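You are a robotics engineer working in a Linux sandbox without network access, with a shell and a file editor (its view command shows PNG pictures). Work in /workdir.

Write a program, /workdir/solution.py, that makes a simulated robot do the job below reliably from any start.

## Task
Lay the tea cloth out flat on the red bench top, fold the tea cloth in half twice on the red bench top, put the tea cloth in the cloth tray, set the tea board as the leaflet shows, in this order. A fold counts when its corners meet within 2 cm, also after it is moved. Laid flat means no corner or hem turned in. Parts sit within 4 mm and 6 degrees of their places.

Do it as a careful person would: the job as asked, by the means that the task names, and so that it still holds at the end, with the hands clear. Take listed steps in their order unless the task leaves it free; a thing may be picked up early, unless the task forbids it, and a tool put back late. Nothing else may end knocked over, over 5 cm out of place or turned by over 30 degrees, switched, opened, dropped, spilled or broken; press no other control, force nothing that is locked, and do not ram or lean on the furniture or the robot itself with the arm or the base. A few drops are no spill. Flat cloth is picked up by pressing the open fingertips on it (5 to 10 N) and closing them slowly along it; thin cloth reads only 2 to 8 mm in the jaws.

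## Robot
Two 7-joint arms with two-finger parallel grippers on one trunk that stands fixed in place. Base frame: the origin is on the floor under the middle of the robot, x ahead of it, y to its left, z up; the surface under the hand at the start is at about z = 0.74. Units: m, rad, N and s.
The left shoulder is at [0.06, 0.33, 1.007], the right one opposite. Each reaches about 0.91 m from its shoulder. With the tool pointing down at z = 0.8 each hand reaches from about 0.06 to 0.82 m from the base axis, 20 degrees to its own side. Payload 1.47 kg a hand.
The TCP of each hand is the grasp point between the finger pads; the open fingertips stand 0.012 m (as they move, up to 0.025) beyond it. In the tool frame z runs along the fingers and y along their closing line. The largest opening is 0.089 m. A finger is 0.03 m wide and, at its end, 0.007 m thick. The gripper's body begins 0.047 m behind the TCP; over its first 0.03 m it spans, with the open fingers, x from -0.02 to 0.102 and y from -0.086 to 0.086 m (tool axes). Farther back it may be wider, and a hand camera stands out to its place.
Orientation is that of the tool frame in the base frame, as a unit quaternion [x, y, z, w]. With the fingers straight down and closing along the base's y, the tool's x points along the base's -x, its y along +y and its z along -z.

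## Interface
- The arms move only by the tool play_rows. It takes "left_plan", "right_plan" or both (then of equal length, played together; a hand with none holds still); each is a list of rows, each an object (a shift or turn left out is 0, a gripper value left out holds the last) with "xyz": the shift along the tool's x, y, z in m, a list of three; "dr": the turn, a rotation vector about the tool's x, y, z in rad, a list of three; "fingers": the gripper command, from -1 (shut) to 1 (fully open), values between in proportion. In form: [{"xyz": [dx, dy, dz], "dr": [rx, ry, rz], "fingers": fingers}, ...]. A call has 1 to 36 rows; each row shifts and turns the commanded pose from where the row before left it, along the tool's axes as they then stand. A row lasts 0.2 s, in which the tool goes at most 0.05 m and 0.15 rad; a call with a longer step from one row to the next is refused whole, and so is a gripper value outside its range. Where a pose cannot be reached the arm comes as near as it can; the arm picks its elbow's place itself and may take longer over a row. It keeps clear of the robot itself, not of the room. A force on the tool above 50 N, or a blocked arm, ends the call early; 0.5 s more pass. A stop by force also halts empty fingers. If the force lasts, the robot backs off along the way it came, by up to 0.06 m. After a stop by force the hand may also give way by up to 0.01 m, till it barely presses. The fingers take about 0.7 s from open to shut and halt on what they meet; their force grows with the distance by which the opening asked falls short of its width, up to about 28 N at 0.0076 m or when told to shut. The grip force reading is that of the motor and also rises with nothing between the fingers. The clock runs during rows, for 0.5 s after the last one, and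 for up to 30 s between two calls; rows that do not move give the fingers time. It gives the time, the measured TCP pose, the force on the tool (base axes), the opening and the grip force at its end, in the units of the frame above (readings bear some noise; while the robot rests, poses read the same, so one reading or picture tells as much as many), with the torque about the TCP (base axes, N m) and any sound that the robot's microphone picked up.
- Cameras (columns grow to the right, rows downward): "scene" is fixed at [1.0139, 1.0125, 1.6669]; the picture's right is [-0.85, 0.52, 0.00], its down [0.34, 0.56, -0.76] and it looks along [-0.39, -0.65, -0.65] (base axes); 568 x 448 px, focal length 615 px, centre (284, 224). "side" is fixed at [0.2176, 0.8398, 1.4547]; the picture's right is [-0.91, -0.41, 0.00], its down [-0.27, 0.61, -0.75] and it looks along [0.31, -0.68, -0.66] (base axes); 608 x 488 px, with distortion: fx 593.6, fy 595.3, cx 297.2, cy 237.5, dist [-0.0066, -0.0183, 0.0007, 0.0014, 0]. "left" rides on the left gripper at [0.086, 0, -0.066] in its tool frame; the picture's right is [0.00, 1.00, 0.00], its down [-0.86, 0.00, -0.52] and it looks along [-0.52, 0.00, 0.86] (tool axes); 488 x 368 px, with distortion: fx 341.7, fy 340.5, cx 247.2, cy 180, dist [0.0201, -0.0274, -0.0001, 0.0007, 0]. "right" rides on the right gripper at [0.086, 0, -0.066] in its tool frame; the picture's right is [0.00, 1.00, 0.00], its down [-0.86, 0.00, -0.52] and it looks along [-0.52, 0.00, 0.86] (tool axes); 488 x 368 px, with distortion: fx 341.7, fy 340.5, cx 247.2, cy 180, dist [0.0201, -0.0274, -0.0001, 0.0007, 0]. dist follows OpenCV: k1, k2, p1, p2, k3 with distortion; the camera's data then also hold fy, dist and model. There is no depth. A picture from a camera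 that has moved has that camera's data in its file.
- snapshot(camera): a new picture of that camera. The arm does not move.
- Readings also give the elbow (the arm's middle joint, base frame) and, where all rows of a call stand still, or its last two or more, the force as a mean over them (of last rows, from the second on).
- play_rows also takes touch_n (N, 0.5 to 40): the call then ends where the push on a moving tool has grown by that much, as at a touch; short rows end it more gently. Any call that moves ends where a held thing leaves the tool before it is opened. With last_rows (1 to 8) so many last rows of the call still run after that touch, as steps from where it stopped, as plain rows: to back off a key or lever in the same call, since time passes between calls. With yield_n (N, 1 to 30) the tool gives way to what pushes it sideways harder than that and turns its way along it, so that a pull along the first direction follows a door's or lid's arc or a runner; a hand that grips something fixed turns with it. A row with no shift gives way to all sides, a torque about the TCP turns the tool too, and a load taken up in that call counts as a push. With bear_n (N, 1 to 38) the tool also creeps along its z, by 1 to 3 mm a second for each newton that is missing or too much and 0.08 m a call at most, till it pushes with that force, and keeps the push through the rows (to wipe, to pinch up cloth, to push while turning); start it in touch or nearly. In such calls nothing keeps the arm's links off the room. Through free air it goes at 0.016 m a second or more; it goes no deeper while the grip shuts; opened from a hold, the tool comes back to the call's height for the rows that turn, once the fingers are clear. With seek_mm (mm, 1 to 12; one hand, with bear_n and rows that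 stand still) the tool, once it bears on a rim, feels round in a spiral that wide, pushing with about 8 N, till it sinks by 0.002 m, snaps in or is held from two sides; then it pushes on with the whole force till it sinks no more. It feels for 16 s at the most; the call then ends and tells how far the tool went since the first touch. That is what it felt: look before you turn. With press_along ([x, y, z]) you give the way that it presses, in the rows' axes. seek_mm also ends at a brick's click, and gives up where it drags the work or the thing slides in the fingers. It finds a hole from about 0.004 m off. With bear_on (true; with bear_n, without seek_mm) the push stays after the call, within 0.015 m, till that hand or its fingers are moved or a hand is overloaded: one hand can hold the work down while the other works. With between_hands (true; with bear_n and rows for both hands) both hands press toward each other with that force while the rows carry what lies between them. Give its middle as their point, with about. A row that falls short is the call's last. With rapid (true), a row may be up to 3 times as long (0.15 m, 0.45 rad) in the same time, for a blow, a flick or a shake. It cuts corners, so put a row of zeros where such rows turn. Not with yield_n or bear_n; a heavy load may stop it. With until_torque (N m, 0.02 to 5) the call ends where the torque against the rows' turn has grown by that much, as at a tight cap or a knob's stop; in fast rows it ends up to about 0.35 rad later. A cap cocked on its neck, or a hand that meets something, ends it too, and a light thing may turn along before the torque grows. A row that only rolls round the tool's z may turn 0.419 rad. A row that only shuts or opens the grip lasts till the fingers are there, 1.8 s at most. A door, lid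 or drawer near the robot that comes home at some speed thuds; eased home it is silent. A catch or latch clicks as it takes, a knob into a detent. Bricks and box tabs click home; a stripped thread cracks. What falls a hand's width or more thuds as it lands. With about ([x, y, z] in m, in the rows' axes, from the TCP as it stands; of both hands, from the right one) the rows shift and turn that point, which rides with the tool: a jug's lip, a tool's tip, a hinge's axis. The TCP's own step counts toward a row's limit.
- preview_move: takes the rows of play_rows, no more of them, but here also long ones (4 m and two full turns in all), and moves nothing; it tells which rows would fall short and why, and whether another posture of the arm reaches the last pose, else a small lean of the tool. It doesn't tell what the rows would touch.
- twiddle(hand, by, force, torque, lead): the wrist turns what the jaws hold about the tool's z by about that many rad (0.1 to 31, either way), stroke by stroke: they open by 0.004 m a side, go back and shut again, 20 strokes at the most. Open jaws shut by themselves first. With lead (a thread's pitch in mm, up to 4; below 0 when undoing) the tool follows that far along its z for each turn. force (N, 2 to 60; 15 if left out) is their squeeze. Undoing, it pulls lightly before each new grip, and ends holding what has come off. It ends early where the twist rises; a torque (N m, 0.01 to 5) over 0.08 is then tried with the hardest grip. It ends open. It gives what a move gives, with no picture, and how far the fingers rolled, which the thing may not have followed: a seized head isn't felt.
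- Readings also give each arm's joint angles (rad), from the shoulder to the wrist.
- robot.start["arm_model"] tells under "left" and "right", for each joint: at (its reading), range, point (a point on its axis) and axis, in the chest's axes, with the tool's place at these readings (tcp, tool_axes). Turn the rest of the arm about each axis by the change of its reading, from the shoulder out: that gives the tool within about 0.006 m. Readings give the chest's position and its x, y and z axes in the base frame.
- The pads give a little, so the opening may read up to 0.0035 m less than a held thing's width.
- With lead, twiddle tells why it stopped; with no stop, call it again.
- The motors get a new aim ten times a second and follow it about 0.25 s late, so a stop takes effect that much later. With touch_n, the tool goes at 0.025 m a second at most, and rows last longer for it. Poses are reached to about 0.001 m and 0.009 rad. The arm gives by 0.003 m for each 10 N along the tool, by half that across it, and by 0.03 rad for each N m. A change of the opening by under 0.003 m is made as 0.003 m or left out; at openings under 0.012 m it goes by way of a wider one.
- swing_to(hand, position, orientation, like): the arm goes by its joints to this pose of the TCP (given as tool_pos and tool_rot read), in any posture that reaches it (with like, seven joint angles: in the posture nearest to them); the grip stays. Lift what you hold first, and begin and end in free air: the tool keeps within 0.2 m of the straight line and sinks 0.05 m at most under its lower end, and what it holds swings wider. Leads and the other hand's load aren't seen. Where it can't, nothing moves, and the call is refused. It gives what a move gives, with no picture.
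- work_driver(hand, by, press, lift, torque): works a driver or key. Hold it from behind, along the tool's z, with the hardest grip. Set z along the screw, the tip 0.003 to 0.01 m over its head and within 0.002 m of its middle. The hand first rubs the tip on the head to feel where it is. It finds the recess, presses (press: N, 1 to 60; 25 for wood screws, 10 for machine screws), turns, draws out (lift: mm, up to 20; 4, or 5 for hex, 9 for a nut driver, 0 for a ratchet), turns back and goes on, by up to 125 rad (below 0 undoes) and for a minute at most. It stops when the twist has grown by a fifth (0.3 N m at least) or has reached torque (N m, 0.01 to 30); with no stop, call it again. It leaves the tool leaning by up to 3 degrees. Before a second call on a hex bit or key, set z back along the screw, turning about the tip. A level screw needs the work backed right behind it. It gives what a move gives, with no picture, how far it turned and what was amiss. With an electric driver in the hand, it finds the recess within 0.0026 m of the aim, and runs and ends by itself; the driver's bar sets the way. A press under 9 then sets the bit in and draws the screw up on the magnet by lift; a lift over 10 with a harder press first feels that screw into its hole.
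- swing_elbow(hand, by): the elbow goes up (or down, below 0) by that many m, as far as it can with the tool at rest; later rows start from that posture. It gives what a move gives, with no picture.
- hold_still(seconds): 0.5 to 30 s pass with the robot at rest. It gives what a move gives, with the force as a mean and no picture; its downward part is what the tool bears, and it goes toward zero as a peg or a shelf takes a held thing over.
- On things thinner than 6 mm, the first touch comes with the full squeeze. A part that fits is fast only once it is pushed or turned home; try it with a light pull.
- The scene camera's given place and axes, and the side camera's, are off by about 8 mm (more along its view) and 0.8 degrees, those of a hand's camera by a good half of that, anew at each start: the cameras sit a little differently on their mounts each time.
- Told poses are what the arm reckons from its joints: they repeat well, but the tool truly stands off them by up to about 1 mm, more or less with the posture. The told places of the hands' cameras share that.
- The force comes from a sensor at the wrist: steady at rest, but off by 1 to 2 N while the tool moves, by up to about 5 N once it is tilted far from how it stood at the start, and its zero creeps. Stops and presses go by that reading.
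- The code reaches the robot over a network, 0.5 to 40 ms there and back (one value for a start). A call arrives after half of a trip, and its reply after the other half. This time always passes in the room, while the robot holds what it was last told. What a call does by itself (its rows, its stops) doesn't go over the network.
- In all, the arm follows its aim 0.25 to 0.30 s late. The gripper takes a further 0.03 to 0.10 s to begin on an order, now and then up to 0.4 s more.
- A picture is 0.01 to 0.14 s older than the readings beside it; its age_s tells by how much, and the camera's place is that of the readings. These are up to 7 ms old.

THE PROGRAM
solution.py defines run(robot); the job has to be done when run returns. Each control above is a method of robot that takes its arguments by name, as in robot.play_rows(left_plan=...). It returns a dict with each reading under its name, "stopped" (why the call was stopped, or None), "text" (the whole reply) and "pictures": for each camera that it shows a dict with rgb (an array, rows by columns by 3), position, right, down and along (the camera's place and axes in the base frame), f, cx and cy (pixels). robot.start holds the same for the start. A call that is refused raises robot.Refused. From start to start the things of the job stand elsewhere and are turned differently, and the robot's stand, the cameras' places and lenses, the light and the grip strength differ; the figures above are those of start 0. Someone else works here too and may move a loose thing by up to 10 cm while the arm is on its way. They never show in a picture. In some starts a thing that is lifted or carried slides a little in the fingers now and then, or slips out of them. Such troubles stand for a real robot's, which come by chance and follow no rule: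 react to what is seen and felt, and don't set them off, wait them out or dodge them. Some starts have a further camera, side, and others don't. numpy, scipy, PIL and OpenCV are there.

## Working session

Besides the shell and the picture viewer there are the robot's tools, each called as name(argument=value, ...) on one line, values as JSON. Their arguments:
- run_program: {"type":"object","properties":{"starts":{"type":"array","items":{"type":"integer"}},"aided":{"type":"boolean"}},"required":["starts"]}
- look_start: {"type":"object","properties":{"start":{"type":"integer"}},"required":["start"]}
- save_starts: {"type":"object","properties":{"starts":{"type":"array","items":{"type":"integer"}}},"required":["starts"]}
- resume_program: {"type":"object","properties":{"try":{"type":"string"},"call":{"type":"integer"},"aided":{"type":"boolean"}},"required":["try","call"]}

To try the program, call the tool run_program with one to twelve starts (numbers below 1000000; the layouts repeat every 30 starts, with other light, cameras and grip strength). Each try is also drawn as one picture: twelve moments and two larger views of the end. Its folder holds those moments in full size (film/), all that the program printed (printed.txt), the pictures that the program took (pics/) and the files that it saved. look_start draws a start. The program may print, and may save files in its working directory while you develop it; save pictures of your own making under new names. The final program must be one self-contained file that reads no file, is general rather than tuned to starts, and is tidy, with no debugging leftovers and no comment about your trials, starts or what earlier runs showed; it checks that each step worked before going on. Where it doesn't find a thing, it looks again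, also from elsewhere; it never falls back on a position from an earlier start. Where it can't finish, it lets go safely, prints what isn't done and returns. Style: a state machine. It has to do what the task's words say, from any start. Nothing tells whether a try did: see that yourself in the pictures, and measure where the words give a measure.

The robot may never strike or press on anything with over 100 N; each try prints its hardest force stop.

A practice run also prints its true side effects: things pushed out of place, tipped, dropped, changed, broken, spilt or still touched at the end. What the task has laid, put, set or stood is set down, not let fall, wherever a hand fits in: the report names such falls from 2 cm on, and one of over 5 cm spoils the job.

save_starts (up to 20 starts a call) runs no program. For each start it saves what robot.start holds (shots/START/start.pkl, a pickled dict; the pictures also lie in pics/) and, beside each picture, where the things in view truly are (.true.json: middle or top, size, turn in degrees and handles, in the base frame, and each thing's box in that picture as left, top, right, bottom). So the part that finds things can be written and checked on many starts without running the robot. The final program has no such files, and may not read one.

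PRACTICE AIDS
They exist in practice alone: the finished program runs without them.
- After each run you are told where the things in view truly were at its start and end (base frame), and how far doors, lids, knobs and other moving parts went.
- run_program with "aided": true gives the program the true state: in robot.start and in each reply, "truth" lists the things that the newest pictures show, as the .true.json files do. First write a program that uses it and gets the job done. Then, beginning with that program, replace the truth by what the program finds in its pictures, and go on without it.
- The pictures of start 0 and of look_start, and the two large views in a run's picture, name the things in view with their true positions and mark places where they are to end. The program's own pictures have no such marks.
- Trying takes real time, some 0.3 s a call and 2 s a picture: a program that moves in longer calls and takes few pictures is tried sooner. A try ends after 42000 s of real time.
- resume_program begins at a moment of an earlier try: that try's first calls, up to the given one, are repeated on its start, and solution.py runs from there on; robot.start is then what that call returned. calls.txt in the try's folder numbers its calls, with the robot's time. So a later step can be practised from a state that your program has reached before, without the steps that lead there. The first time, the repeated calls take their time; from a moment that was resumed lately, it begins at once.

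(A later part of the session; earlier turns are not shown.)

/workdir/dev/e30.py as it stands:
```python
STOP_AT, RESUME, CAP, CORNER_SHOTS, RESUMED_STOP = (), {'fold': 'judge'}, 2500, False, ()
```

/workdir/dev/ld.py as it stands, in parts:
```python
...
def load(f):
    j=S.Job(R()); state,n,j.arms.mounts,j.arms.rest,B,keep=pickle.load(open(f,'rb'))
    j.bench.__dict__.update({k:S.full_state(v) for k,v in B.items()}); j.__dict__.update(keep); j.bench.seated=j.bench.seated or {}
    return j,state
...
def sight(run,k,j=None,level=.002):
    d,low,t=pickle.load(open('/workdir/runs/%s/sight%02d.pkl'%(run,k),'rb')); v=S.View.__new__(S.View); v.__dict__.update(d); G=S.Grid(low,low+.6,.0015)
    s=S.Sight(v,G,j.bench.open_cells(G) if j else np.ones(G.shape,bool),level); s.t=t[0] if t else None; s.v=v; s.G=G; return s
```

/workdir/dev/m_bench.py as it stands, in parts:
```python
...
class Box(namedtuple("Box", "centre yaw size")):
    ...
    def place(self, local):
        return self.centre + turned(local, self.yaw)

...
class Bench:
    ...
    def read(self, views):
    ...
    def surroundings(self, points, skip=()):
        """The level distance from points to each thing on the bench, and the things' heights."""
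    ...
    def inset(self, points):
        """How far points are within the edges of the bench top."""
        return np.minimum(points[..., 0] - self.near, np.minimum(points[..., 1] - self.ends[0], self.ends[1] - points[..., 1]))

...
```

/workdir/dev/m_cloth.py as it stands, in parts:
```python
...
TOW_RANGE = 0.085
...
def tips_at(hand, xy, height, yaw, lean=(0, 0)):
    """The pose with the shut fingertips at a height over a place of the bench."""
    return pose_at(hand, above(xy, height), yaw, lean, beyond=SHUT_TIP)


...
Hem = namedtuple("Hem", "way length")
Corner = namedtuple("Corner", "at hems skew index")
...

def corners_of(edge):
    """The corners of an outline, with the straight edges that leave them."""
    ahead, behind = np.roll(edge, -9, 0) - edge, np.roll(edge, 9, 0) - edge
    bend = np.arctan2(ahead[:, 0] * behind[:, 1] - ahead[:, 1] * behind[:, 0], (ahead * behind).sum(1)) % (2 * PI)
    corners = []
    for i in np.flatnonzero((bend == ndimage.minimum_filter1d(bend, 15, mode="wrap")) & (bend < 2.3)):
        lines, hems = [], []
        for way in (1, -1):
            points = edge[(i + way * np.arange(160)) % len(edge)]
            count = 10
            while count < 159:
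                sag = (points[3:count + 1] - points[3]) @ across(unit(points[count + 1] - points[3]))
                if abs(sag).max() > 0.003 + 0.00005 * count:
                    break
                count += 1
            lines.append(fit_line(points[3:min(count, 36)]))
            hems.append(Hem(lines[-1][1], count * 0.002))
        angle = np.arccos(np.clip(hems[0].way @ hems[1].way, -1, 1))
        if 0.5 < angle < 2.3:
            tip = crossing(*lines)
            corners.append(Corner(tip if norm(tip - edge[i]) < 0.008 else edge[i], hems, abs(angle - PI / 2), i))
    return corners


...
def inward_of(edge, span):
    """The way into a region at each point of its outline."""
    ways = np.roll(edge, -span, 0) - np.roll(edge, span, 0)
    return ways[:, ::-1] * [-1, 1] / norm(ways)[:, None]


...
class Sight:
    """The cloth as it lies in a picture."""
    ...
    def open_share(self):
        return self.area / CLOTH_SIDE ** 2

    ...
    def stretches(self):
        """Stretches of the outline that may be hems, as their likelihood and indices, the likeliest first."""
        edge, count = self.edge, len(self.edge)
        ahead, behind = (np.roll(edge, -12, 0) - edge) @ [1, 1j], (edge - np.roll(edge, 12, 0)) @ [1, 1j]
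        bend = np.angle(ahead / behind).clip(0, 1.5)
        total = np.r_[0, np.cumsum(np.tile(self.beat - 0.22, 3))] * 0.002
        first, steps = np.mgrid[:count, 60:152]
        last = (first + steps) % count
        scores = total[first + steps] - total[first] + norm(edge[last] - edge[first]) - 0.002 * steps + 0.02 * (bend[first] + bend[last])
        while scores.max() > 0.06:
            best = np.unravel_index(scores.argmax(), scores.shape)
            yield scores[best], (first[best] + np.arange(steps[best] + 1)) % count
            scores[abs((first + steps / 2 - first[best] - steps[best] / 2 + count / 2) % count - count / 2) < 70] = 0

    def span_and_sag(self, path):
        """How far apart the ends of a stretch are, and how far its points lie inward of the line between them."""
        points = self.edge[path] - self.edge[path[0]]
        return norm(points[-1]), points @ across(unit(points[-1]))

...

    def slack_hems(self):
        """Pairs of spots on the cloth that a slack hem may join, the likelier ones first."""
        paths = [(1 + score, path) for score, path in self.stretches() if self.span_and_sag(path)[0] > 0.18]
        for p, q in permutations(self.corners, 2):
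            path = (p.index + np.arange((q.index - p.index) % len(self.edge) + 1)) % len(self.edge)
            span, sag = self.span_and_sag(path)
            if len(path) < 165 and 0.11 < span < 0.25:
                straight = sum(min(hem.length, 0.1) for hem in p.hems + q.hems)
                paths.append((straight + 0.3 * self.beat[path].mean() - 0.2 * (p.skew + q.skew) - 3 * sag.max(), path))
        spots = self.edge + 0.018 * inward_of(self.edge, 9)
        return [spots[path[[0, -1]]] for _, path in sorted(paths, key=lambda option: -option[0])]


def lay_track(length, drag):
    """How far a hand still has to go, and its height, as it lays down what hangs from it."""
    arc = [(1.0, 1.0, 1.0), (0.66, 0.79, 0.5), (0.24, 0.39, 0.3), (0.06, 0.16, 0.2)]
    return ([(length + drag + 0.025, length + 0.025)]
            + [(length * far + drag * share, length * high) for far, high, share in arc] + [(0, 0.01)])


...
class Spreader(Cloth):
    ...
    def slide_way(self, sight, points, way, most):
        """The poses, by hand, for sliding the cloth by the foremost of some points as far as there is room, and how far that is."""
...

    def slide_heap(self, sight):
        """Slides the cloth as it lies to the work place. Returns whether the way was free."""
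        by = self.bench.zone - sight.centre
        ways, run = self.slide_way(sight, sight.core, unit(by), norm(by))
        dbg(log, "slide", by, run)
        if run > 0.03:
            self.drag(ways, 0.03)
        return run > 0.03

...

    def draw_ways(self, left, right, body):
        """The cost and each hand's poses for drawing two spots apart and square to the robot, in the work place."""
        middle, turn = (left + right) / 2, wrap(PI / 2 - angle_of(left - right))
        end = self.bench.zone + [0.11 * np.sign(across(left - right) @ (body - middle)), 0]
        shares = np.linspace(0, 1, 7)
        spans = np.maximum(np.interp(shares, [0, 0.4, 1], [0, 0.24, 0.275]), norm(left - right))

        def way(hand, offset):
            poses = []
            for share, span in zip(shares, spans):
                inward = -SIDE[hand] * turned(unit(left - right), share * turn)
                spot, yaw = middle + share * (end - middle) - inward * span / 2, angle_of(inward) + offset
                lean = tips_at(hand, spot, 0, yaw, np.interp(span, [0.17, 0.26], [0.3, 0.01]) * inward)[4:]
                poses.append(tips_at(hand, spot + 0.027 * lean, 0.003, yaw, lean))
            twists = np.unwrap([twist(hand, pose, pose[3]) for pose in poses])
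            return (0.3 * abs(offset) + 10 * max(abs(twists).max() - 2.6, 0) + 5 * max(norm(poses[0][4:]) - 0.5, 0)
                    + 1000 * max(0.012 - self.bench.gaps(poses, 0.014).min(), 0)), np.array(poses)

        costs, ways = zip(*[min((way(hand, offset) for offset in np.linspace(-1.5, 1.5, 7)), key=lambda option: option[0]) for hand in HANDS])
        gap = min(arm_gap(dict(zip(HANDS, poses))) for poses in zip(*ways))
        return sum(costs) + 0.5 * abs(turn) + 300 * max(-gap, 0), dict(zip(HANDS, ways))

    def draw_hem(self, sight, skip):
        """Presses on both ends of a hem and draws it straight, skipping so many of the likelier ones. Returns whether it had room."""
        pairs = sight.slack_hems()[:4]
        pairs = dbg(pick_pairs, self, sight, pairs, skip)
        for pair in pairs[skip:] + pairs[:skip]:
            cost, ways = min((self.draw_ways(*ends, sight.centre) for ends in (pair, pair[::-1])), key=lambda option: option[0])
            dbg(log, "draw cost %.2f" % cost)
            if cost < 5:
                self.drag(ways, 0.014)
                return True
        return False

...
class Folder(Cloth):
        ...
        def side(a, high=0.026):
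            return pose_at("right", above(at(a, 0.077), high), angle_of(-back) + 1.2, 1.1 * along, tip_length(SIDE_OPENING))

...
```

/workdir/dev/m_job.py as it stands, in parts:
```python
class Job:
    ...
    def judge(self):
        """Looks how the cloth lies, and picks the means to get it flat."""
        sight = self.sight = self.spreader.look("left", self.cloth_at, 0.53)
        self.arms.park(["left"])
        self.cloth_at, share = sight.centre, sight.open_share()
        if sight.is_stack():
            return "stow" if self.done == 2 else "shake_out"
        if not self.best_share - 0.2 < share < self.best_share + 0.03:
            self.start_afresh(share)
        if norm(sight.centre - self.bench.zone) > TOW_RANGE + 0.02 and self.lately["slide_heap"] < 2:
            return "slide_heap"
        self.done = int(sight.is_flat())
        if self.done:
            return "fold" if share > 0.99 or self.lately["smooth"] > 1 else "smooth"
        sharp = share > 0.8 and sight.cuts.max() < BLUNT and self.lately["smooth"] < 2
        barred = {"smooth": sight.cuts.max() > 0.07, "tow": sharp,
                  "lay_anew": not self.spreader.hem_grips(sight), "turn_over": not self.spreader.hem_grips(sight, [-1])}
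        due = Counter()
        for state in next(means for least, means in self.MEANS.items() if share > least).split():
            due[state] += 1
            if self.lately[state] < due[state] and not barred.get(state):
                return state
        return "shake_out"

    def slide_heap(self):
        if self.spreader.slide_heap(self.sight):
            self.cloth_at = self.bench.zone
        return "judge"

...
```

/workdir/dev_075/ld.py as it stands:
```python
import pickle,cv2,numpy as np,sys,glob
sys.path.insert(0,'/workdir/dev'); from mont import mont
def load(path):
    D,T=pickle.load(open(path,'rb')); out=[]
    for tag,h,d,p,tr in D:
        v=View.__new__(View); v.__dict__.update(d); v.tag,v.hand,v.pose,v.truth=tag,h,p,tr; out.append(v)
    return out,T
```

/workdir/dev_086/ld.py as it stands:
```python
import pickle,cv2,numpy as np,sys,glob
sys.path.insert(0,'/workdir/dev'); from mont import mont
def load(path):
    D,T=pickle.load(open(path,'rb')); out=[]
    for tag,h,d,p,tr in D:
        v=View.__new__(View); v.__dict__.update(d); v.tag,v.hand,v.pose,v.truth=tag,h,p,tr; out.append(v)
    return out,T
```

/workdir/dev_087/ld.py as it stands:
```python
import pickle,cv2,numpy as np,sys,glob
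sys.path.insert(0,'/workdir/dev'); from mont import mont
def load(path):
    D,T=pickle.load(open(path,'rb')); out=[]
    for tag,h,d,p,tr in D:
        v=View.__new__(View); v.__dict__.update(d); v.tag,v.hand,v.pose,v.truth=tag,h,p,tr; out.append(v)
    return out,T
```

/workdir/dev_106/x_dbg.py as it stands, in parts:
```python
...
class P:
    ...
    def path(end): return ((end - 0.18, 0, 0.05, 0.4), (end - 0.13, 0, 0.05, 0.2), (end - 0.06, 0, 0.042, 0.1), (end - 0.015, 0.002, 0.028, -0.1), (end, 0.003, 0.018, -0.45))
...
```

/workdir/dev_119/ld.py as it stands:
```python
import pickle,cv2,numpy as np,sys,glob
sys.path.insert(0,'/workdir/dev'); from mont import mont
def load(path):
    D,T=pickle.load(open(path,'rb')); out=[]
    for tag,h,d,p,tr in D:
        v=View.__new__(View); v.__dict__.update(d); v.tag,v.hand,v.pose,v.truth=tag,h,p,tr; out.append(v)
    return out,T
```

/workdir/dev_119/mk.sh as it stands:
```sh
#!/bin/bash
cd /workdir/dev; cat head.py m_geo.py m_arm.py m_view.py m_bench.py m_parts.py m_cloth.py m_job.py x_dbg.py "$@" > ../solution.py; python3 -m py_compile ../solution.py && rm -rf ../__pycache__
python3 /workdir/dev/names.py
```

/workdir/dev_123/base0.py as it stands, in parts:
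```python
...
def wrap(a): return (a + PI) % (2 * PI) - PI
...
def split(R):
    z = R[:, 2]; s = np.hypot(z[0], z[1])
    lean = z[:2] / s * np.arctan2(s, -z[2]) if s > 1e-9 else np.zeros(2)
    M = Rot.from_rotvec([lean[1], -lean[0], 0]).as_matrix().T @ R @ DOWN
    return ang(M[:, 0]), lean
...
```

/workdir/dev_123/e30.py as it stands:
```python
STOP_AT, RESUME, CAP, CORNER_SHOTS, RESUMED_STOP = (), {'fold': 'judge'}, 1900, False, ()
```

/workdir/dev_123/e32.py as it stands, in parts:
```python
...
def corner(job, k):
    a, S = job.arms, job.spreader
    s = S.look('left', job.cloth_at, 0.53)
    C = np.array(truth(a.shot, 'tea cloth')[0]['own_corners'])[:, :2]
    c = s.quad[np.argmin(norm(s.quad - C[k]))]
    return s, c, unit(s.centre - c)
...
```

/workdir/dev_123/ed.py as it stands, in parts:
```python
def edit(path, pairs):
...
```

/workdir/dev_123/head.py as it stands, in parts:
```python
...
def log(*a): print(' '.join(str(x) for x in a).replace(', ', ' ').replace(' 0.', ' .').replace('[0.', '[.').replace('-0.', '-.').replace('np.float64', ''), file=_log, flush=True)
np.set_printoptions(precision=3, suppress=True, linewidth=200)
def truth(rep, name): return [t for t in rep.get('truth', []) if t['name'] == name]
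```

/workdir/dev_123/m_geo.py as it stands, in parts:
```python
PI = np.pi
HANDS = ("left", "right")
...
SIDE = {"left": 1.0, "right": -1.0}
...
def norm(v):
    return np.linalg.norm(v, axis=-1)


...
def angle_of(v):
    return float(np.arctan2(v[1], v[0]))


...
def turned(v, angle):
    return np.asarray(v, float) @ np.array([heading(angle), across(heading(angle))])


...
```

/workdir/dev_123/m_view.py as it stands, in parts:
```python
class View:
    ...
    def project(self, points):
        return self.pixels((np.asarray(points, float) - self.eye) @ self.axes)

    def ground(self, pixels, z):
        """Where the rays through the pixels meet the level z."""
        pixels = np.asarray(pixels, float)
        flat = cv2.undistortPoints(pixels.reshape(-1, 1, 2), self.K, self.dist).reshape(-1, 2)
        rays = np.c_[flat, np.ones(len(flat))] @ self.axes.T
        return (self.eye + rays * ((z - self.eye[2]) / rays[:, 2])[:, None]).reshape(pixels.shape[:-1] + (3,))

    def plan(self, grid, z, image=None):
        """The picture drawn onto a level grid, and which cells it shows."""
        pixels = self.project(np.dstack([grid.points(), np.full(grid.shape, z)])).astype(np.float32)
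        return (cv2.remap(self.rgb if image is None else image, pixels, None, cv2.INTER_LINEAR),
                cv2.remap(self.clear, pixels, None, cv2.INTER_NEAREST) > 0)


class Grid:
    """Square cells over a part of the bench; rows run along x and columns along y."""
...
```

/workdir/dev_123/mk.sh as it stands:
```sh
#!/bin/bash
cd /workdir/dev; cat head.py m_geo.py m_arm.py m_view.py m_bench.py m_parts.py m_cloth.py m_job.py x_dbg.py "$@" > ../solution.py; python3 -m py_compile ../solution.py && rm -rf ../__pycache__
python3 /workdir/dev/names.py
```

View /workdir/view/a.png

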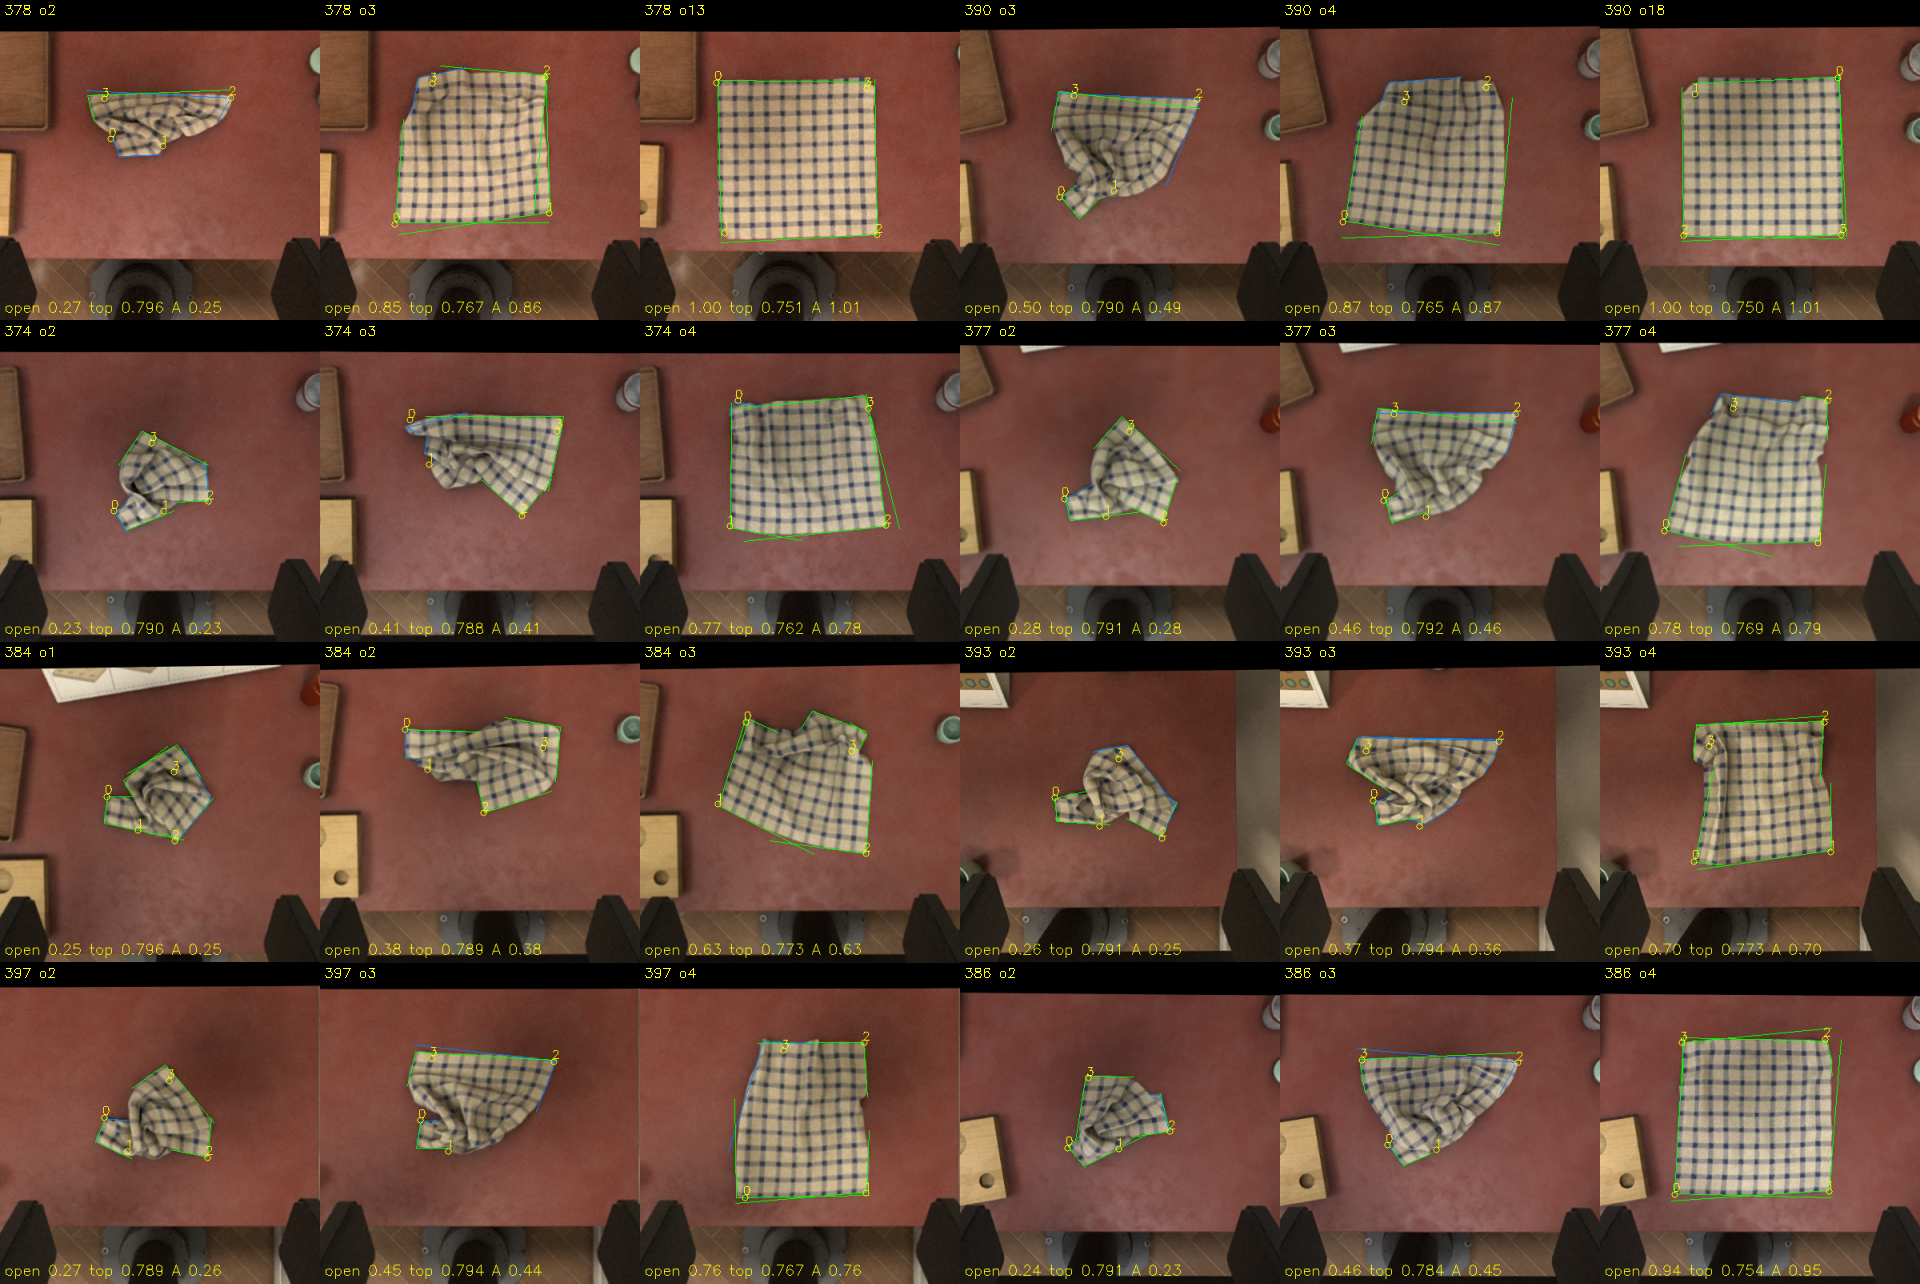

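```bash
cd /workdir/dev; ./mk.sh e30.py; cat > heaps.py <<'E'
import sys,re; sys.path.insert(0,'/workdir/dev')
from ld import *
def first_heaps(pats=('10*','11*','12*')):
    out=[];seen=set()
    for d in sorted((x for p in pats for x in glob.glob('/workdir/runs/%s_start*'%p)),reverse=True):
        if not os.path.exists(d+'/log.txt'): continue
        s=open(d+'/log.txt').read()
        if 'restored' in s or '> draw_hem' not in s: continue
        st=d.split('start')[1]
        if st in seen: continue
        pre=s.split('> draw_hem')[0]
        if 'shake_out' in pre or 'lay_anew' in pre: continue
        ks=re.findall(r'o(\d+) sides',pre)
        if not ks or not os.path.exists(d+'/sight%02d.pkl'%int(ks[-1])): continue
        seen.add(st); steps=len(re.findall(r'> judge ',s.split('> fold')[0]))-len(re.findall(r'> judge ',pre))
        t=float(re.search(r't (\S+)',s.split('> draw_hem')[1]).group(1))
        out.append((os.path.basename(d),int(ks[0]),int(ks[-1]),steps,'> fold' in s,d+'/state%.1f.pkl'%t))
    return out
if __name__=='__main__':
  rows=[]
  for run,k0,k,steps,ok,f in first_heaps():
    j,_=load(f); s=sight(run,k,j); C=np.array(s.t['own_corners'])
    P=s.v.ground(s.v.project(C),S.BENCH_Z+.002)[:,:2]
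    pr=s.slack_hems()
    dep=[1000*S.norm(s.edge-p).min() for p in P]
    rows.append((steps,run[:3]+'.'+run.split('start')[1],k,ok,np.round(dep).astype(int).tolist(),[''.join(str(np.argmin(S.norm(P-c))) for c in p) for p in pr[:3]]))
  for r in sorted(rows): print(*r)
E
python3 heaps.py
```

```text
clock 03:07:52
3 124.386 2 True [3, 1, 3, 1] ['23', '30', '23']
3 124.389 1 True [3, 3, 2, 3] ['23', '23', '30']
4 100.323 2 True [3, 17, 2, 2] ['23', '02', '30']
4 107.339 1 True [3, 3, 3, 2] ['02', '02', '02']
4 107.342 2 True [5, 2, 2, 3] ['23', '02', '02']
4 123.346 2 True [3, 2, 5, 7] ['23', '02', '02']
4 123.350 2 True [2, 7, 3, 3] ['23', '23', '02']
4 123.351 2 True [5, 10, 2, 3] ['23', '02', '02']
4 124.385 2 True [7, 8, 1, 5] ['23', '30', '02']
4 124.387 2 True [2, 4, 4, 2] ['23', '02', '02']
4 124.388 2 True [5, 2, 1, 5] ['23', '02', '02']
5 100.325 2 True [5, 7, 3, 3] ['23', '30', '02']
5 100.326 2 True [4, 8, 3, 1] ['23', '02', '02']
5 100.328 2 True [2, 2, 3, 1] ['23', '02', '02']
5 123.353 2 True [5, 15, 1, 4] ['23', '23', '02']
6 107.343 2 True [3, 2, 3, 3] ['23', '23', '02']
6 107.345 2 True [4, 7, 4, 3] ['23', '02', '30']
7 100.311 4 True [4, 10, 3, 4] ['23', '02', '31']
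7 107.334 1 True [4, 1, 2, 14] ['23', '30', '02']
7 124.397 2 True [3, 9, 4, 14] ['23', '02', '30']
8 124.377 2 True [4, 1, 5, 11] ['23', '30', '02']
9 107.338 1 True [5, 2, 1, 1] ['23', '30', '30']
9 123.361 2 True [3, 3, 3, 22] ['23', '30', '02']
10 107.336 2 True [4, 1, 3, 9] ['23', '23', '30']
10 107.340 1 True [5, 5, 1, 1] ['23', '30', '02']
10 123.371 2 True [5, 14, 3, 7] ['02', '02', '02']
11 100.319 4 True [5, 3, 13, 15] ['03', '12', '32']
12 107.332 2 True [4, 11, 3, 18] ['23', '30', '02']
14 107.333 2 False [3, 3, 5, 15] ['02', '30', '23']
14 123.352 2 True [4, 1, 3, 11] ['23', '30', '02']
15 107.344 2 False [4, 3, 2, 12] ['23', '30', '02']
15 123.349 3 True [3, 4, 22, 29] ['12', '01']
16 124.378 1 True [4, 2, 3, 19] ['23', '23', '30']
17 123.365 2 True [4, 10, 3, 10] ['23', '30', '02']
19 107.330 1 False [4, 6, 2, 11] ['23', '23', '30']
20 124.390 2 True [4, 10, 3, 7] ['23', '23', '30']
20 124.393 2 True [5, 3, 4, 23] ['23', '30', '02']
22 100.305 2 False [24, 44, 27, 30] ['31', '12', '23']
22 100.324 1 True [4, 1, 2, 37] ['30', '33', '03']
23 124.384 1 True [3, 1, 3, 37] ['30', '30', '23']
29 100.307 6 False [2, 10, 4, 8] ['23', '02', '30']
30 100.301 2 False [4, 2, 2, 24] ['23', '30', '02']
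30 123.348 1 True [3, 5, 2, 17] ['23', '23', '30']
31 100.322 2 False [2, 1, 3, 13] ['23', '23', '02']
37 123.347 2 False [4, 2, 4, 9] ['23', '30', '02']
39 123.367 7 False [2, 3, 5, 16] ['30', '01']
45 124.374 2 False [4, 2, 3, 12] ['30', '23', '02']
```

```bash
cd /workdir/dev; cat > hv.py <<'E'
from heaps import *
ims=[]
H=first_heaps()
want=sys.argv[1:]
for run,k0,k,steps,ok,f in H:
    if run.split('start')[1] not in want: continue
    j,_=load(f); s=sight(run,k0,j); C=np.array(s.t['own_corners'])
    P=s.v.ground(s.v.project(C),S.BENCH_Z+.002)[:,:2]
    G=S.Grid(s.centre-.14,s.centre+.14,.00075); im=s.v.plan(G,S.BENCH_Z+.002)[0][::-1,::-1,::-1].copy()
    px=lambda p: tuple(np.round(np.array(G.shape)-1-(p[:2]-G.low)/G.cell).astype(int)[::-1].tolist())
    for i,p in enumerate(P): cv2.circle(im,px(p),3,(0,255,255),-1); cv2.putText(im,'%d z%d'%(i,1000*(C[i,2]-.74)),px(p+.004),0,.45,(0,255,255),1)
    for p in s.slack_hems()[0]: cv2.circle(im,px(p),4,(0,0,255),2)
    cv2.putText(im,'%s %d'%(run,steps),(5,15),0,.5,(255,255,255),1); ims.append(im[:372,:372])
while len(ims)%5: ims.append(ims[0]*0)
cv2.imwrite('/workdir/view/a.png',np.vstack([np.hstack(ims[i:i+5]) for i in range(0,len(ims),5)]))
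E
python3 hv.py 374 377 378 384 390 393 397 347 348 352 361 365 386 389 371
```

```text
clock 03:08:18
```

View /workdir/view/a.png

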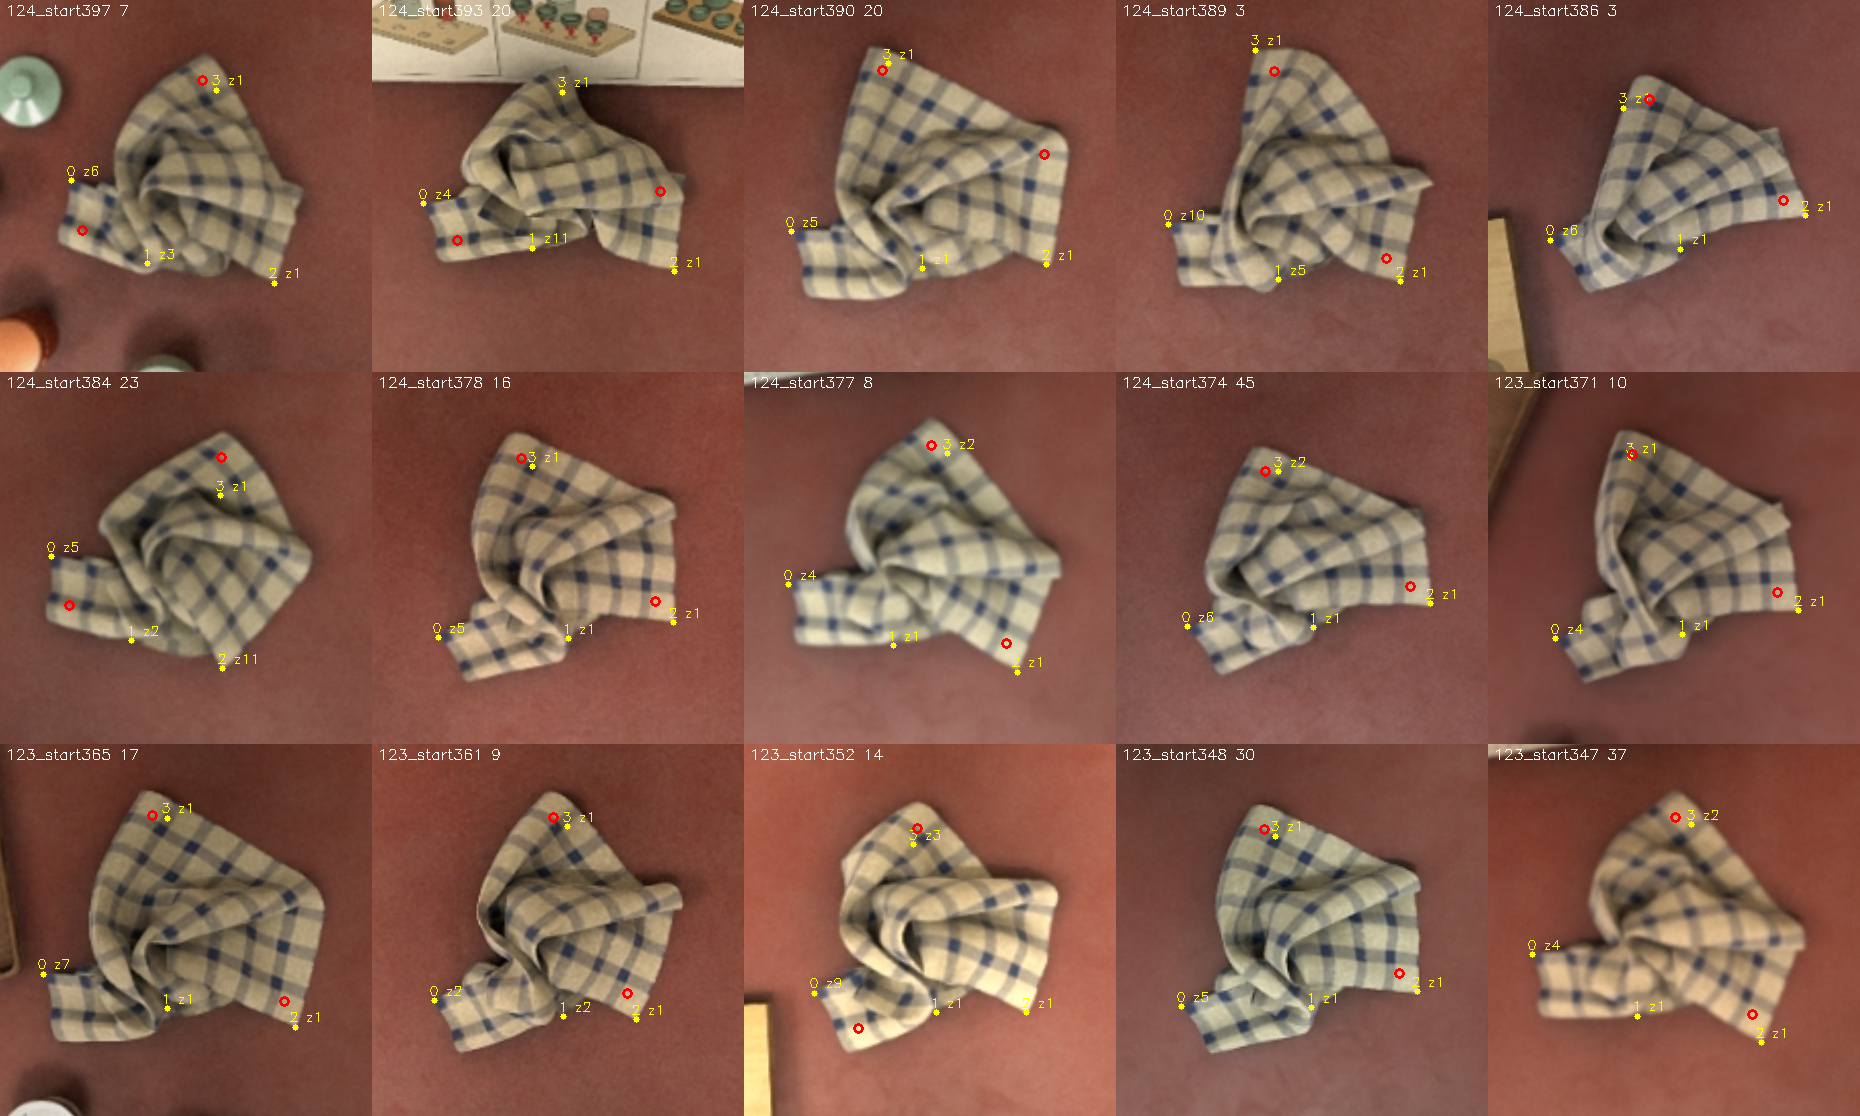

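```bash
cd /workdir/dev; cat > hs.py <<'E'
from heaps import *
D=[]
seen=set()
for d in sorted((x for p in ('09*','10*','11*','12*') for x in glob.glob('/workdir/runs/%s_start*'%p)),reverse=True):
    if not os.path.exists(d+'/log.txt'): continue
    L=open(d+'/log.txt').read().split('\n'); fresh=not any('restored' in l for l in L); t=None; run=os.path.basename(d); st=None
    for l in L:
        if l.startswith('>'):
            w=l.split(); st=w[1]; t=float(w[5])
            if st in('draw_hem','shake_out','lay_anew','take_up','hang','shift_heap'): fresh=False
        m=re.match(r'\s+o(\d+) sides.*area +([\d.]+)',l)
        if m and st=='judge' and float(m[2])<.6 and os.path.exists(d+'/sight%02d.pkl'%int(m[1])):
            key=(run.split('start')[1],m[1],m[2])
            if key in seen: continue
            seen.add(key)
            try:
                j,_=load(d+'/state%.1f.pkl'%t); s=sight(run,int(m[1]),j); C=np.array(s.t['own_corners'])
            except Exception as e: continue
            s.P=s.v.ground(s.v.project(C),S.BENCH_Z+.002)[:,:2]; s.C=C; s.fresh=fresh; s.name=(run,int(m[1])); del s.v
            D.append(s)
pickle.dump([{**s.__dict__,'G':None,'corners':[(c.at,[tuple(h) for h in c.hems],c.skew,c.index) for c in s.corners]} for s in D],open('/workdir/view/heaps.pkl','wb'))
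print(len(D),sum(s.fresh for s in D))
E
time python3 hs.py
```

```text
clock 03:10:24
302 81
real	0m39.763s
user	0m29.691s
sys	0m10.608s
```

```bash
cd /workdir/dev; cat > hs2.py <<'E'
from ld import *
from scipy import optimize
norm,unit,across=S.norm,S.unit,S.across
D=[]
for d in pickle.load(open('/workdir/view/heaps.pkl','rb')):
    s=S.Sight.__new__(S.Sight); s.__dict__.update(d); s.corners=[S.Corner(a,[S.Hem(*h) for h in hs],k,i) for a,hs,k,i in s.corners]; D.append(s)
def lab(s,a,b):
    i,j=[int(np.argmin(norm(s.P-c))) for c in (a,b)]
    return '%d%d'%(i,j) if max(norm(s.P[i]-a),norm(s.P[j]-b))<.055 else '--'
def peaks(s):
    e=s.edge; ahead,behind=(np.roll(e,-9,0)-e)@[1,1j],(e-np.roll(e,9,0))@[1,1j]
    bend=np.angle(ahead/behind)
    return np.flatnonzero((bend==S.ndimage.maximum_filter1d(bend,15,mode='wrap'))&(bend>.75)),bend
def feats(s):
    idx,bend=peaks(s); n=len(s.edge); out=[]
    for p in idx:
        for q in idx:
            path=(p+np.arange((q-p)%n+1))%n
            if not 55<len(path)<165: continue
            span,sag=s.span_and_sag(path)
            if span<.11: continue
            out.append((lab(s,s.edge[p],s.edge[q]),[(s.beat[path]).sum()*.002,len(path)*.002,span,max(sag.max(),0),-sag.min(),min(bend[p],1.5)+min(bend[q],1.5),np.clip(-bend[path].min(),0,None),s.beat[(p-15)%n]+s.beat[(q+15)%n]],s.beat[(p-15)%n],s.beat[(q+15)%n],bend[p],bend[q]))
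    return out
if __name__=='__main__':
  from collections import Counter
  print(Counter(lab(s,*s.slack_hems()[0]) if s.slack_hems() else 'none' for s in D if s.fresh))
  print(Counter(lab(s,*s.slack_hems()[0]) if s.slack_hems() else 'none' for s in D if not s.fresh))
  F=[feats(s) for s in D if s.fresh]; G=[f for f in F if any(c[0]=='23' for c in f)]; print(len(F),len(G))
  X=np.vstack([[c[1] for c in f] for f in G]); sd=X.std(0)
  for use in ([0,1,2,3,4,5,6,7],[0,1,3,5],[0,3,5],[0,1,3],[0,3],[0,1,5,6],[0,1,3,4,5]):
    def loss(w):
        t=.05*(w**2).sum()
        for f in G:
            z=(np.array([c[1] for c in f])/sd)[:,use]@w; p=np.exp(z-z.max()); t-=np.log(p[[c[0]=='23' for c in f]].sum()/p.sum())
        return t
    r=optimize.minimize(loss,np.zeros(len(use))); w=r.x/sd[use]
    print(use,np.round(w/w[0],3),round(r.fun,1),Counter(max(f,key=lambda c:np.array(c[1])[use]@w)[0] for f in G))
  B=np.array([c[2:] for f in G for c in f if c[0]=='23']); print(B.mean(0),B.std(0),(B[:,0]>B[:,1]).mean())
E
python3 hs2.py
```

```text
clock 03:11:13
Counter({'23': 55, '--': 10, '30': 6, '02': 5, '12': 3, '20': 1, 'none': 1})
Counter({'--': 71, '23': 66, '30': 33, '12': 13, '32': 9, 'none': 8, '02': 5, '21': 5, '20': 5, '01': 2, '13': 2, '10': 1, '03': 1})
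81 74
[0, 1, 2, 3, 4, 5, 6, 7] [ 1.    -1.461  1.196 -5.684  1.405  0.036 -0.075  0.026] 19.9 Counter({'23': 68, '--': 5, '02': 1})
[0, 1, 3, 5] [  1.     -0.504 -11.018   0.052] 57.4 Counter({'23': 53, '--': 8, '02': 7, '30': 6})
[0, 3, 5] [  1.    -57.322   0.187] 88.8 Counter({'23': 38, '--': 20, '02': 13, '20': 3})
[0, 1, 3] [  1.     -0.356 -10.677] 74.2 Counter({'23': 45, '--': 17, '30': 11, '02': 1})
[0, 3] [  1.    -34.485] 97.4 Counter({'23': 35, '--': 30, '13': 4, '20': 2, '31': 2, '02': 1})
[0, 1, 5, 6] [ 1.    -0.074  0.022 -0.12 ] 47.8 Counter({'23': 58, '--': 7, '02': 5, '20': 2, '30': 2})
[0, 1, 3, 4, 5] [ 1.    -1.172 -9.923  1.269  0.066] 45.9 Counter({'23': 57, '--': 8, '02': 6, '30': 2, '20': 1})
[0.253 0.281 1.452 1.111] [0.139 0.169 0.099 0.139] 0.45569620253164556
```

```bash
cd /workdir/dev; cat > hs3.py <<'E'
from hs2 import *
from itertools import combinations
from collections import Counter
ADJ={'01','12','23','30','10','21','32','03'}
F=[(feats(s),s) for s in D]
good=lambda c,s: c[0]=='23' if s.fresh else c[0] in ADJ
G=[(np.array([c[1] for c in f]),np.array([good(c,s) for c in f]),s.fresh) for f,s in F if any(good(c,s) for c in f)]
print(sum(g[2] for g in G),sum(not g[2] for g in G))
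sd=np.vstack([g[0] for g in G]).std(0); R=[]
for n in (4,5,6,8):
  for use in combinations(range(8),n):
    use=list(use)
    if 0 not in use: continue
    def loss(w):
        t=.05*(w**2).sum(); gr=.1*w
        for X,y,fr in G:
            X=(X/sd)[:,use]; z=X@w; p=np.exp(z-z.max()); p/=p.sum(); k=1 if fr else .3; q=p*y/(p[y].sum()+1e-300); t-=k*np.log(p[y].sum()+1e-300); gr=gr+k*(p-q)@X
        return t,gr
    r=optimize.minimize(loss,np.zeros(len(use)),jac=True); w=r.x/sd[use]
    hit=[sum(y[np.argmax(X[:,use]@w)] for X,y,fr in G if fr==k) for k in (True,False)]
    R.append((n,round(r.fun,1),use,np.round(w/w[0],3).tolist(),hit))
for n in (4,5,6,8):
    for r in sorted(x for x in R if x[0]==n)[:3]: print(r)
B=np.array([c[2:] for f,s in F if s.fresh for c in f if c[0]=='23']); print((B[:,2]>B[:,3]).mean())
E
python3 hs3.py
```

```text
clock 03:11:55
74 162
(4, np.float64(76.4), [0, 1, 2, 4], [1.0, -3.446, 3.265, 3.429], [np.int64(67), np.int64(124)])
(4, np.float64(89.4), [0, 1, 2, 6], [1.0, -0.424, 0.864, -0.099], [np.int64(62), np.int64(129)])
(4, np.float64(91.7), [0, 4, 5, 6], [1.0, 0.379, 0.058, -0.201], [np.int64(58), np.int64(126)])
(5, np.float64(70.1), [0, 1, 2, 4, 6], [1.0, -2.99, 2.962, 3.201, -0.077], [np.int64(68), np.int64(124)])
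(5, np.float64(72.4), [0, 1, 2, 4, 5], [1.0, -3.559, 3.188, 3.597, 0.043], [np.int64(67), np.int64(124)])
(5, np.float64(76.2), [0, 1, 2, 3, 4], [1.0, -3.511, 3.323, 0.617, 3.539], [np.int64(67), np.int64(125)])
(6, np.float64(67.0), [0, 1, 2, 4, 5, 6], [1.0, -3.287, 2.994, 3.589, 0.051, -0.077], [np.int64(67), np.int64(127)])
(6, np.float64(68.9), [0, 1, 2, 3, 4, 6], [1.0, -3.335, 3.286, 2.541, 3.765, -0.088], [np.int64(69), np.int64(123)])
(6, np.float64(70.1), [0, 1, 2, 4, 6, 7], [1.0, -2.988, 2.96, 3.2, -0.077, 0.0], [np.int64(68), np.int64(124)])
(8, np.float64(66.6), [0, 1, 2, 3, 4, 5, 6, 7], [1.0, -3.519, 3.234, 1.817, 3.981, 0.047, -0.087, -0.002], [np.int64(67), np.int64(124)])
0.9620253164556962
```

```bash
cd /workdir/dev; cp -r /workdir/dev /workdir/dev_127; cat > /tmp/p.py <<'E'
import sys; sys.path.insert(0,'/workdir/dev')
from ed import edit
edit('m_cloth.py',[
("def corners_of(edge):\n", '''def bend_of(edge, span):
    """How far an outline turns at each point, over so many points to either side."""
    return np.angle(((np.roll(edge, -span, 0) - edge) @ [1, 1j]) / ((edge - np.roll(edge, span, 0)) @ [1, 1j]))


def peaks_of(bend, least):
    return np.flatnonzero((bend == ndimage.maximum_filter1d(bend, 15, mode="wrap")) & (bend > least))


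def corners_of(edge):
'''),
(("    ahead, behind = np.roll(edge, -9, 0) - edge, np.roll(edge, 9, 0) - edge\n","        lines, hems = [], []\n"),
'''    corners = []
    for i in peaks_of(bend_of(edge, 9), 0.84):
'''),
(("        ahead, behind = (np.roll(edge, -12, 0) - edge) @ [1, 1j]","        total = np.r_[0"),"        bend = bend_of(edge, 12).clip(0, 1.5)\n"),
(("    def slack_hems(self):","\n\ndef lay_track"),'''    def slack_hems(self):
        """Pairs of spots on the cloth that a slack hem may join, the likelier ones first. One spot is at the sharper end,
        the other well short of the rounder end, where the cloth may be rolled under."""
        count, bend, options = len(self.edge), bend_of(self.edge, 9), []
        spots = self.edge + 0.018 * inward_of(self.edge, 9)
        for first, last in permutations(peaks_of(bend, 0.75), 2):
            path = (first + np.arange((last - first) % count + 1)) % count
            span, sag = self.span_and_sag(path)
            if 70 < len(path) < 165 and span > 0.11:
                detour = 0.002 * len(path) - span + sag.min()
                score = 0.002 * self.beat[path].sum() - 3 * detour + 0.08 * bend[path].min() + 0.04 * (bend[first] + bend[last])
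                options.append((score, spots[path[[0, -28] if bend[first] > bend[last] else [-1, 27]]]))
        return [pair for _, pair in sorted(options, key=lambda option: -option[0])]
'''),
(("    def slide_heap(self, sight):","        ways, run = self.slide_way(sight, sight.core, unit(by)"),'''    def slide_heap(self, sight, place):
        """Slides the cloth as it lies to a place. Returns whether the way was free."""
        by = place - sight.centre
'''),
(("    def draw_ways(self, left, right, body):","        def way(hand, offset):"),'''    def draw_ways(self, leader, corner, spot):
        """The cost and each hand's poses for drawing a hem straight and square to the robot, with one hand at its corner.
        The other follows at a spot of the hem as far as there is room, so that what is rolled under behind it comes out."""
        bench, outward = self.bench, np.array([0, SIDE[leader]])
        turn = wrap(angle_of(outward) - angle_of(corner - spot))
        shares = np.linspace(0, 1, 7)
        spans = np.maximum(np.interp(shares, [0, 0.4, 1], [0, 0.19, 0.215]), norm(corner - spot))
        ends = np.clip(spot + np.arange(0.08, -0.2, -0.02)[:, None] * outward, bench.zone - [0.11, 0.2], bench.zone + [0.11, 0.2])
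        ahead = ends + (spans[-1] + 0.03) * outward
        end = ends[np.argmax((bench.surroundings(ahead)[0].min(1) > 0.045) & (bench.inset(ahead) > 0) & ((ahead - bench.zone) @ outward < 0.29))]

'''),
('''                inward = -SIDE[hand] * turned(unit(left - right), share * turn)
                spot, yaw = middle + share * (end - middle) - inward * span / 2, angle_of(inward) + offset
                lean = tips_at(hand, spot, 0, yaw, np.interp(span, [0.17, 0.26], [0.3, 0.01]) * inward)[4:]
                poses.append(tips_at(hand, spot + 0.027 * lean, 0.003, yaw, lean))
''','''                inward = turned(unit(corner - spot), share * turn + PI * (hand == leader))
                at, yaw = spot + share * (end - spot) - inward * span * (hand == leader), angle_of(inward) + offset
                lean = tips_at(hand, at, 0, yaw, np.interp(span, [0.1, 0.14, 0.17, 0.26], [0.45, 0.3, 0.3, 0.01]) * inward)[4:]
                poses.append(tips_at(hand, at + 0.027 * lean, 0.003, yaw, lean))
'''),
('''            cost, ways = min((self.draw_ways(*ends, sight.centre) for ends in (pair, pair[::-1])), key=lambda option: option[0])
''','''            cost, ways = min((self.draw_ways(leader, *pair) for leader in HANDS), key=lambda option: option[0])
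'''),
])
edit('m_job.py',[
('''        if norm(sight.centre - self.bench.zone) > TOW_RANGE + 0.02 and self.lately["slide_heap"] < 2:
''','''        if norm(sight.centre - self.cloth_place()) > (0.045 if share < 0.33 else 0.15 if share < 0.6 else 0.105) and self.lately["slide_heap"] < 2:
'''),
('''    def slide_heap(self):
        if self.spreader.slide_heap(self.sight):
''','''    def cloth_place(self):
        """Where the cloth should lie: a heap to one side, so that there is room to draw it out."""
        return self.bench.zone + np.array([-0.01, 0.08]) * (self.sight.open_share() < 0.33)

    def slide_heap(self):
        if self.spreader.slide_heap(self.sight, self.cloth_place()):
'''),
])
E
python3 /tmp/p.py; cat ed.py; ./mk.sh e30.py; cat > dr.py <<'E'
from heaps import *
from collections import Counter
N=Counter()
for run,k0,k,steps,ok,f in first_heaps():
    j,_=load(f); s=sight(run,k,j); C=np.array(s.t['own_corners'])[:,:2]; j.sight=s
    sh=j.cloth_place()-s.centre
    out=[]
    for pair in s.slack_hems()[:3]:
        c,w=min((j.spreader.draw_ways(l,*(pair+sh)) for l in S.HANDS),key=lambda o:o[0])
        out.append('%s d%.3f c%.1f mv%s'%(''.join(str(np.argmin(S.norm(C-p))) for p in pair),S.norm(pair[0]-pair[1]),c,np.round(w['left'][-1,:2]-w['left'][0,:2],2)))
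        if c<5: break
    print(run,*out)
E
python3 dr.py
```

```text
def edit(path, pairs):
    path='/workdir/dev/'+path; s=open(path).read()
    for old,new in pairs:
        if isinstance(old,tuple):
            i=s.index(old[0]); j=s.index(old[1],i+1) if old[1] else len(s); assert s.count(old[0])==1,old; s=s[:i]+new+s[j:]
        else:
            assert s.count(old)==1, (path, s.count(old), old); s=s.replace(old,new)
    open(path,'w').write(s)
clock 03:12:46
124_start397 23 d0.109 c0.9 mv[ 0.   -0.08]
124_start393 23 d0.105 c0.9 mv[0. 0.]
124_start390 23 d0.151 c0.8 mv[ 0.   -0.04]
124_start389 23 d0.105 c0.7 mv[ 0.   -0.02]
124_start388 23 d0.136 c1.2 mv[ 0.   -0.02]
124_start387 23 d0.151 c0.8 mv[ 0.   -0.08]
124_start386 03 d0.147 c0.6 mv[ 0.11 -0.  ]
124_start385 23 d0.143 c0.8 mv[ 0.   -0.08]
124_start384 23 d0.110 c2.7 mv[ 0.   -0.06]
124_start378 23 d0.110 c0.6 mv[ 0.   -0.08]
124_start377 23 d0.133 c1.1 mv[ 0.   -0.04]
124_start374 23 d0.102 c0.7 mv[ 0.   -0.08]
123_start371 23 d0.130 c0.5 mv[ 0.   -0.04]
123_start367 03 d0.203 c0.9 mv[0.19 0.17]
123_start365 23 d0.149 c0.9 mv[ 0.   -0.06]
123_start361 23 d0.133 c0.9 mv[ 0.   -0.04]
123_start353 23 d0.134 c0.9 mv[ 0.   -0.08]
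123_start352 23 d0.149 c0.8 mv[ 0.   -0.08]
123_start351 23 d0.187 c0.6 mv[0. 0.]
123_start350 23 d0.148 c0.9 mv[ 0.   -0.02]
123_start349 20 d0.224 c0.0 mv[0.02 0.02]
123_start348 23 d0.109 c0.6 mv[ 0.   -0.08]
123_start347 23 d0.132 c1.1 mv[ 0.   -0.04]
123_start346 23 d0.187 c1.0 mv[ 0.   -0.08]
107_start345 23 d0.146 c0.8 mv[ 0.   -0.08]
107_start344 01 d0.111 c0.4 mv[0.05 0.02]
107_start343 23 d0.159 c0.8 mv[ 0.   -0.08]
107_start342 23 d0.164 c0.8 mv[ 0.   -0.06]
107_start340 23 d0.146 c0.8 mv[ 0.   -0.08]
107_start339 21 d0.066 c2.6 mv[ 0.   -0.08]
107_start338 23 d0.088 c0.8 mv[ 0.   -0.08]
107_start336 23 d0.139 c0.6 mv[ 0.   -0.08]
107_start334 23 d0.118 c1.2 mv[ 0.   -0.08]
107_start333 23 d0.101 c0.8 mv[ 0.   -0.08]
107_start332 23 d0.106 c0.7 mv[ 0.   -0.08]
107_start330 23 d0.134 c0.8 mv[ 0.   -0.08]
100_start328 23 d0.142 c1.1 mv[ 0.   -0.02]
100_start326 23 d0.099 c0.6 mv[ 0.   -0.04]
100_start325 23 d0.143 c0.7 mv[ 0.   -0.06]
100_start324 23 d0.109 c1.0 mv[0.11 0.13]
100_start323 32 d0.136 c0.8 mv[-0.11  0.15]
100_start322 23 d0.150 c0.8 mv[ 0.   -0.08]
100_start319 31 d0.087 c0.1 mv[0.02 0.15]
100_start311 23 d0.142 c0.7 mv[ 0.   -0.06]
100_start307 23 d0.117 c18.1 mv[ 0.   -0.08] 33 d0.072 c18.9 mv[-0.06  0.17] 21 d0.145 c0.0 mv[ 0.   -0.08]
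100_start305 31 d0.104 c0.4 mv[-0.05  0.03]
100_start301 23 d0.131 c0.9 mv[ 0.   -0.04]
```

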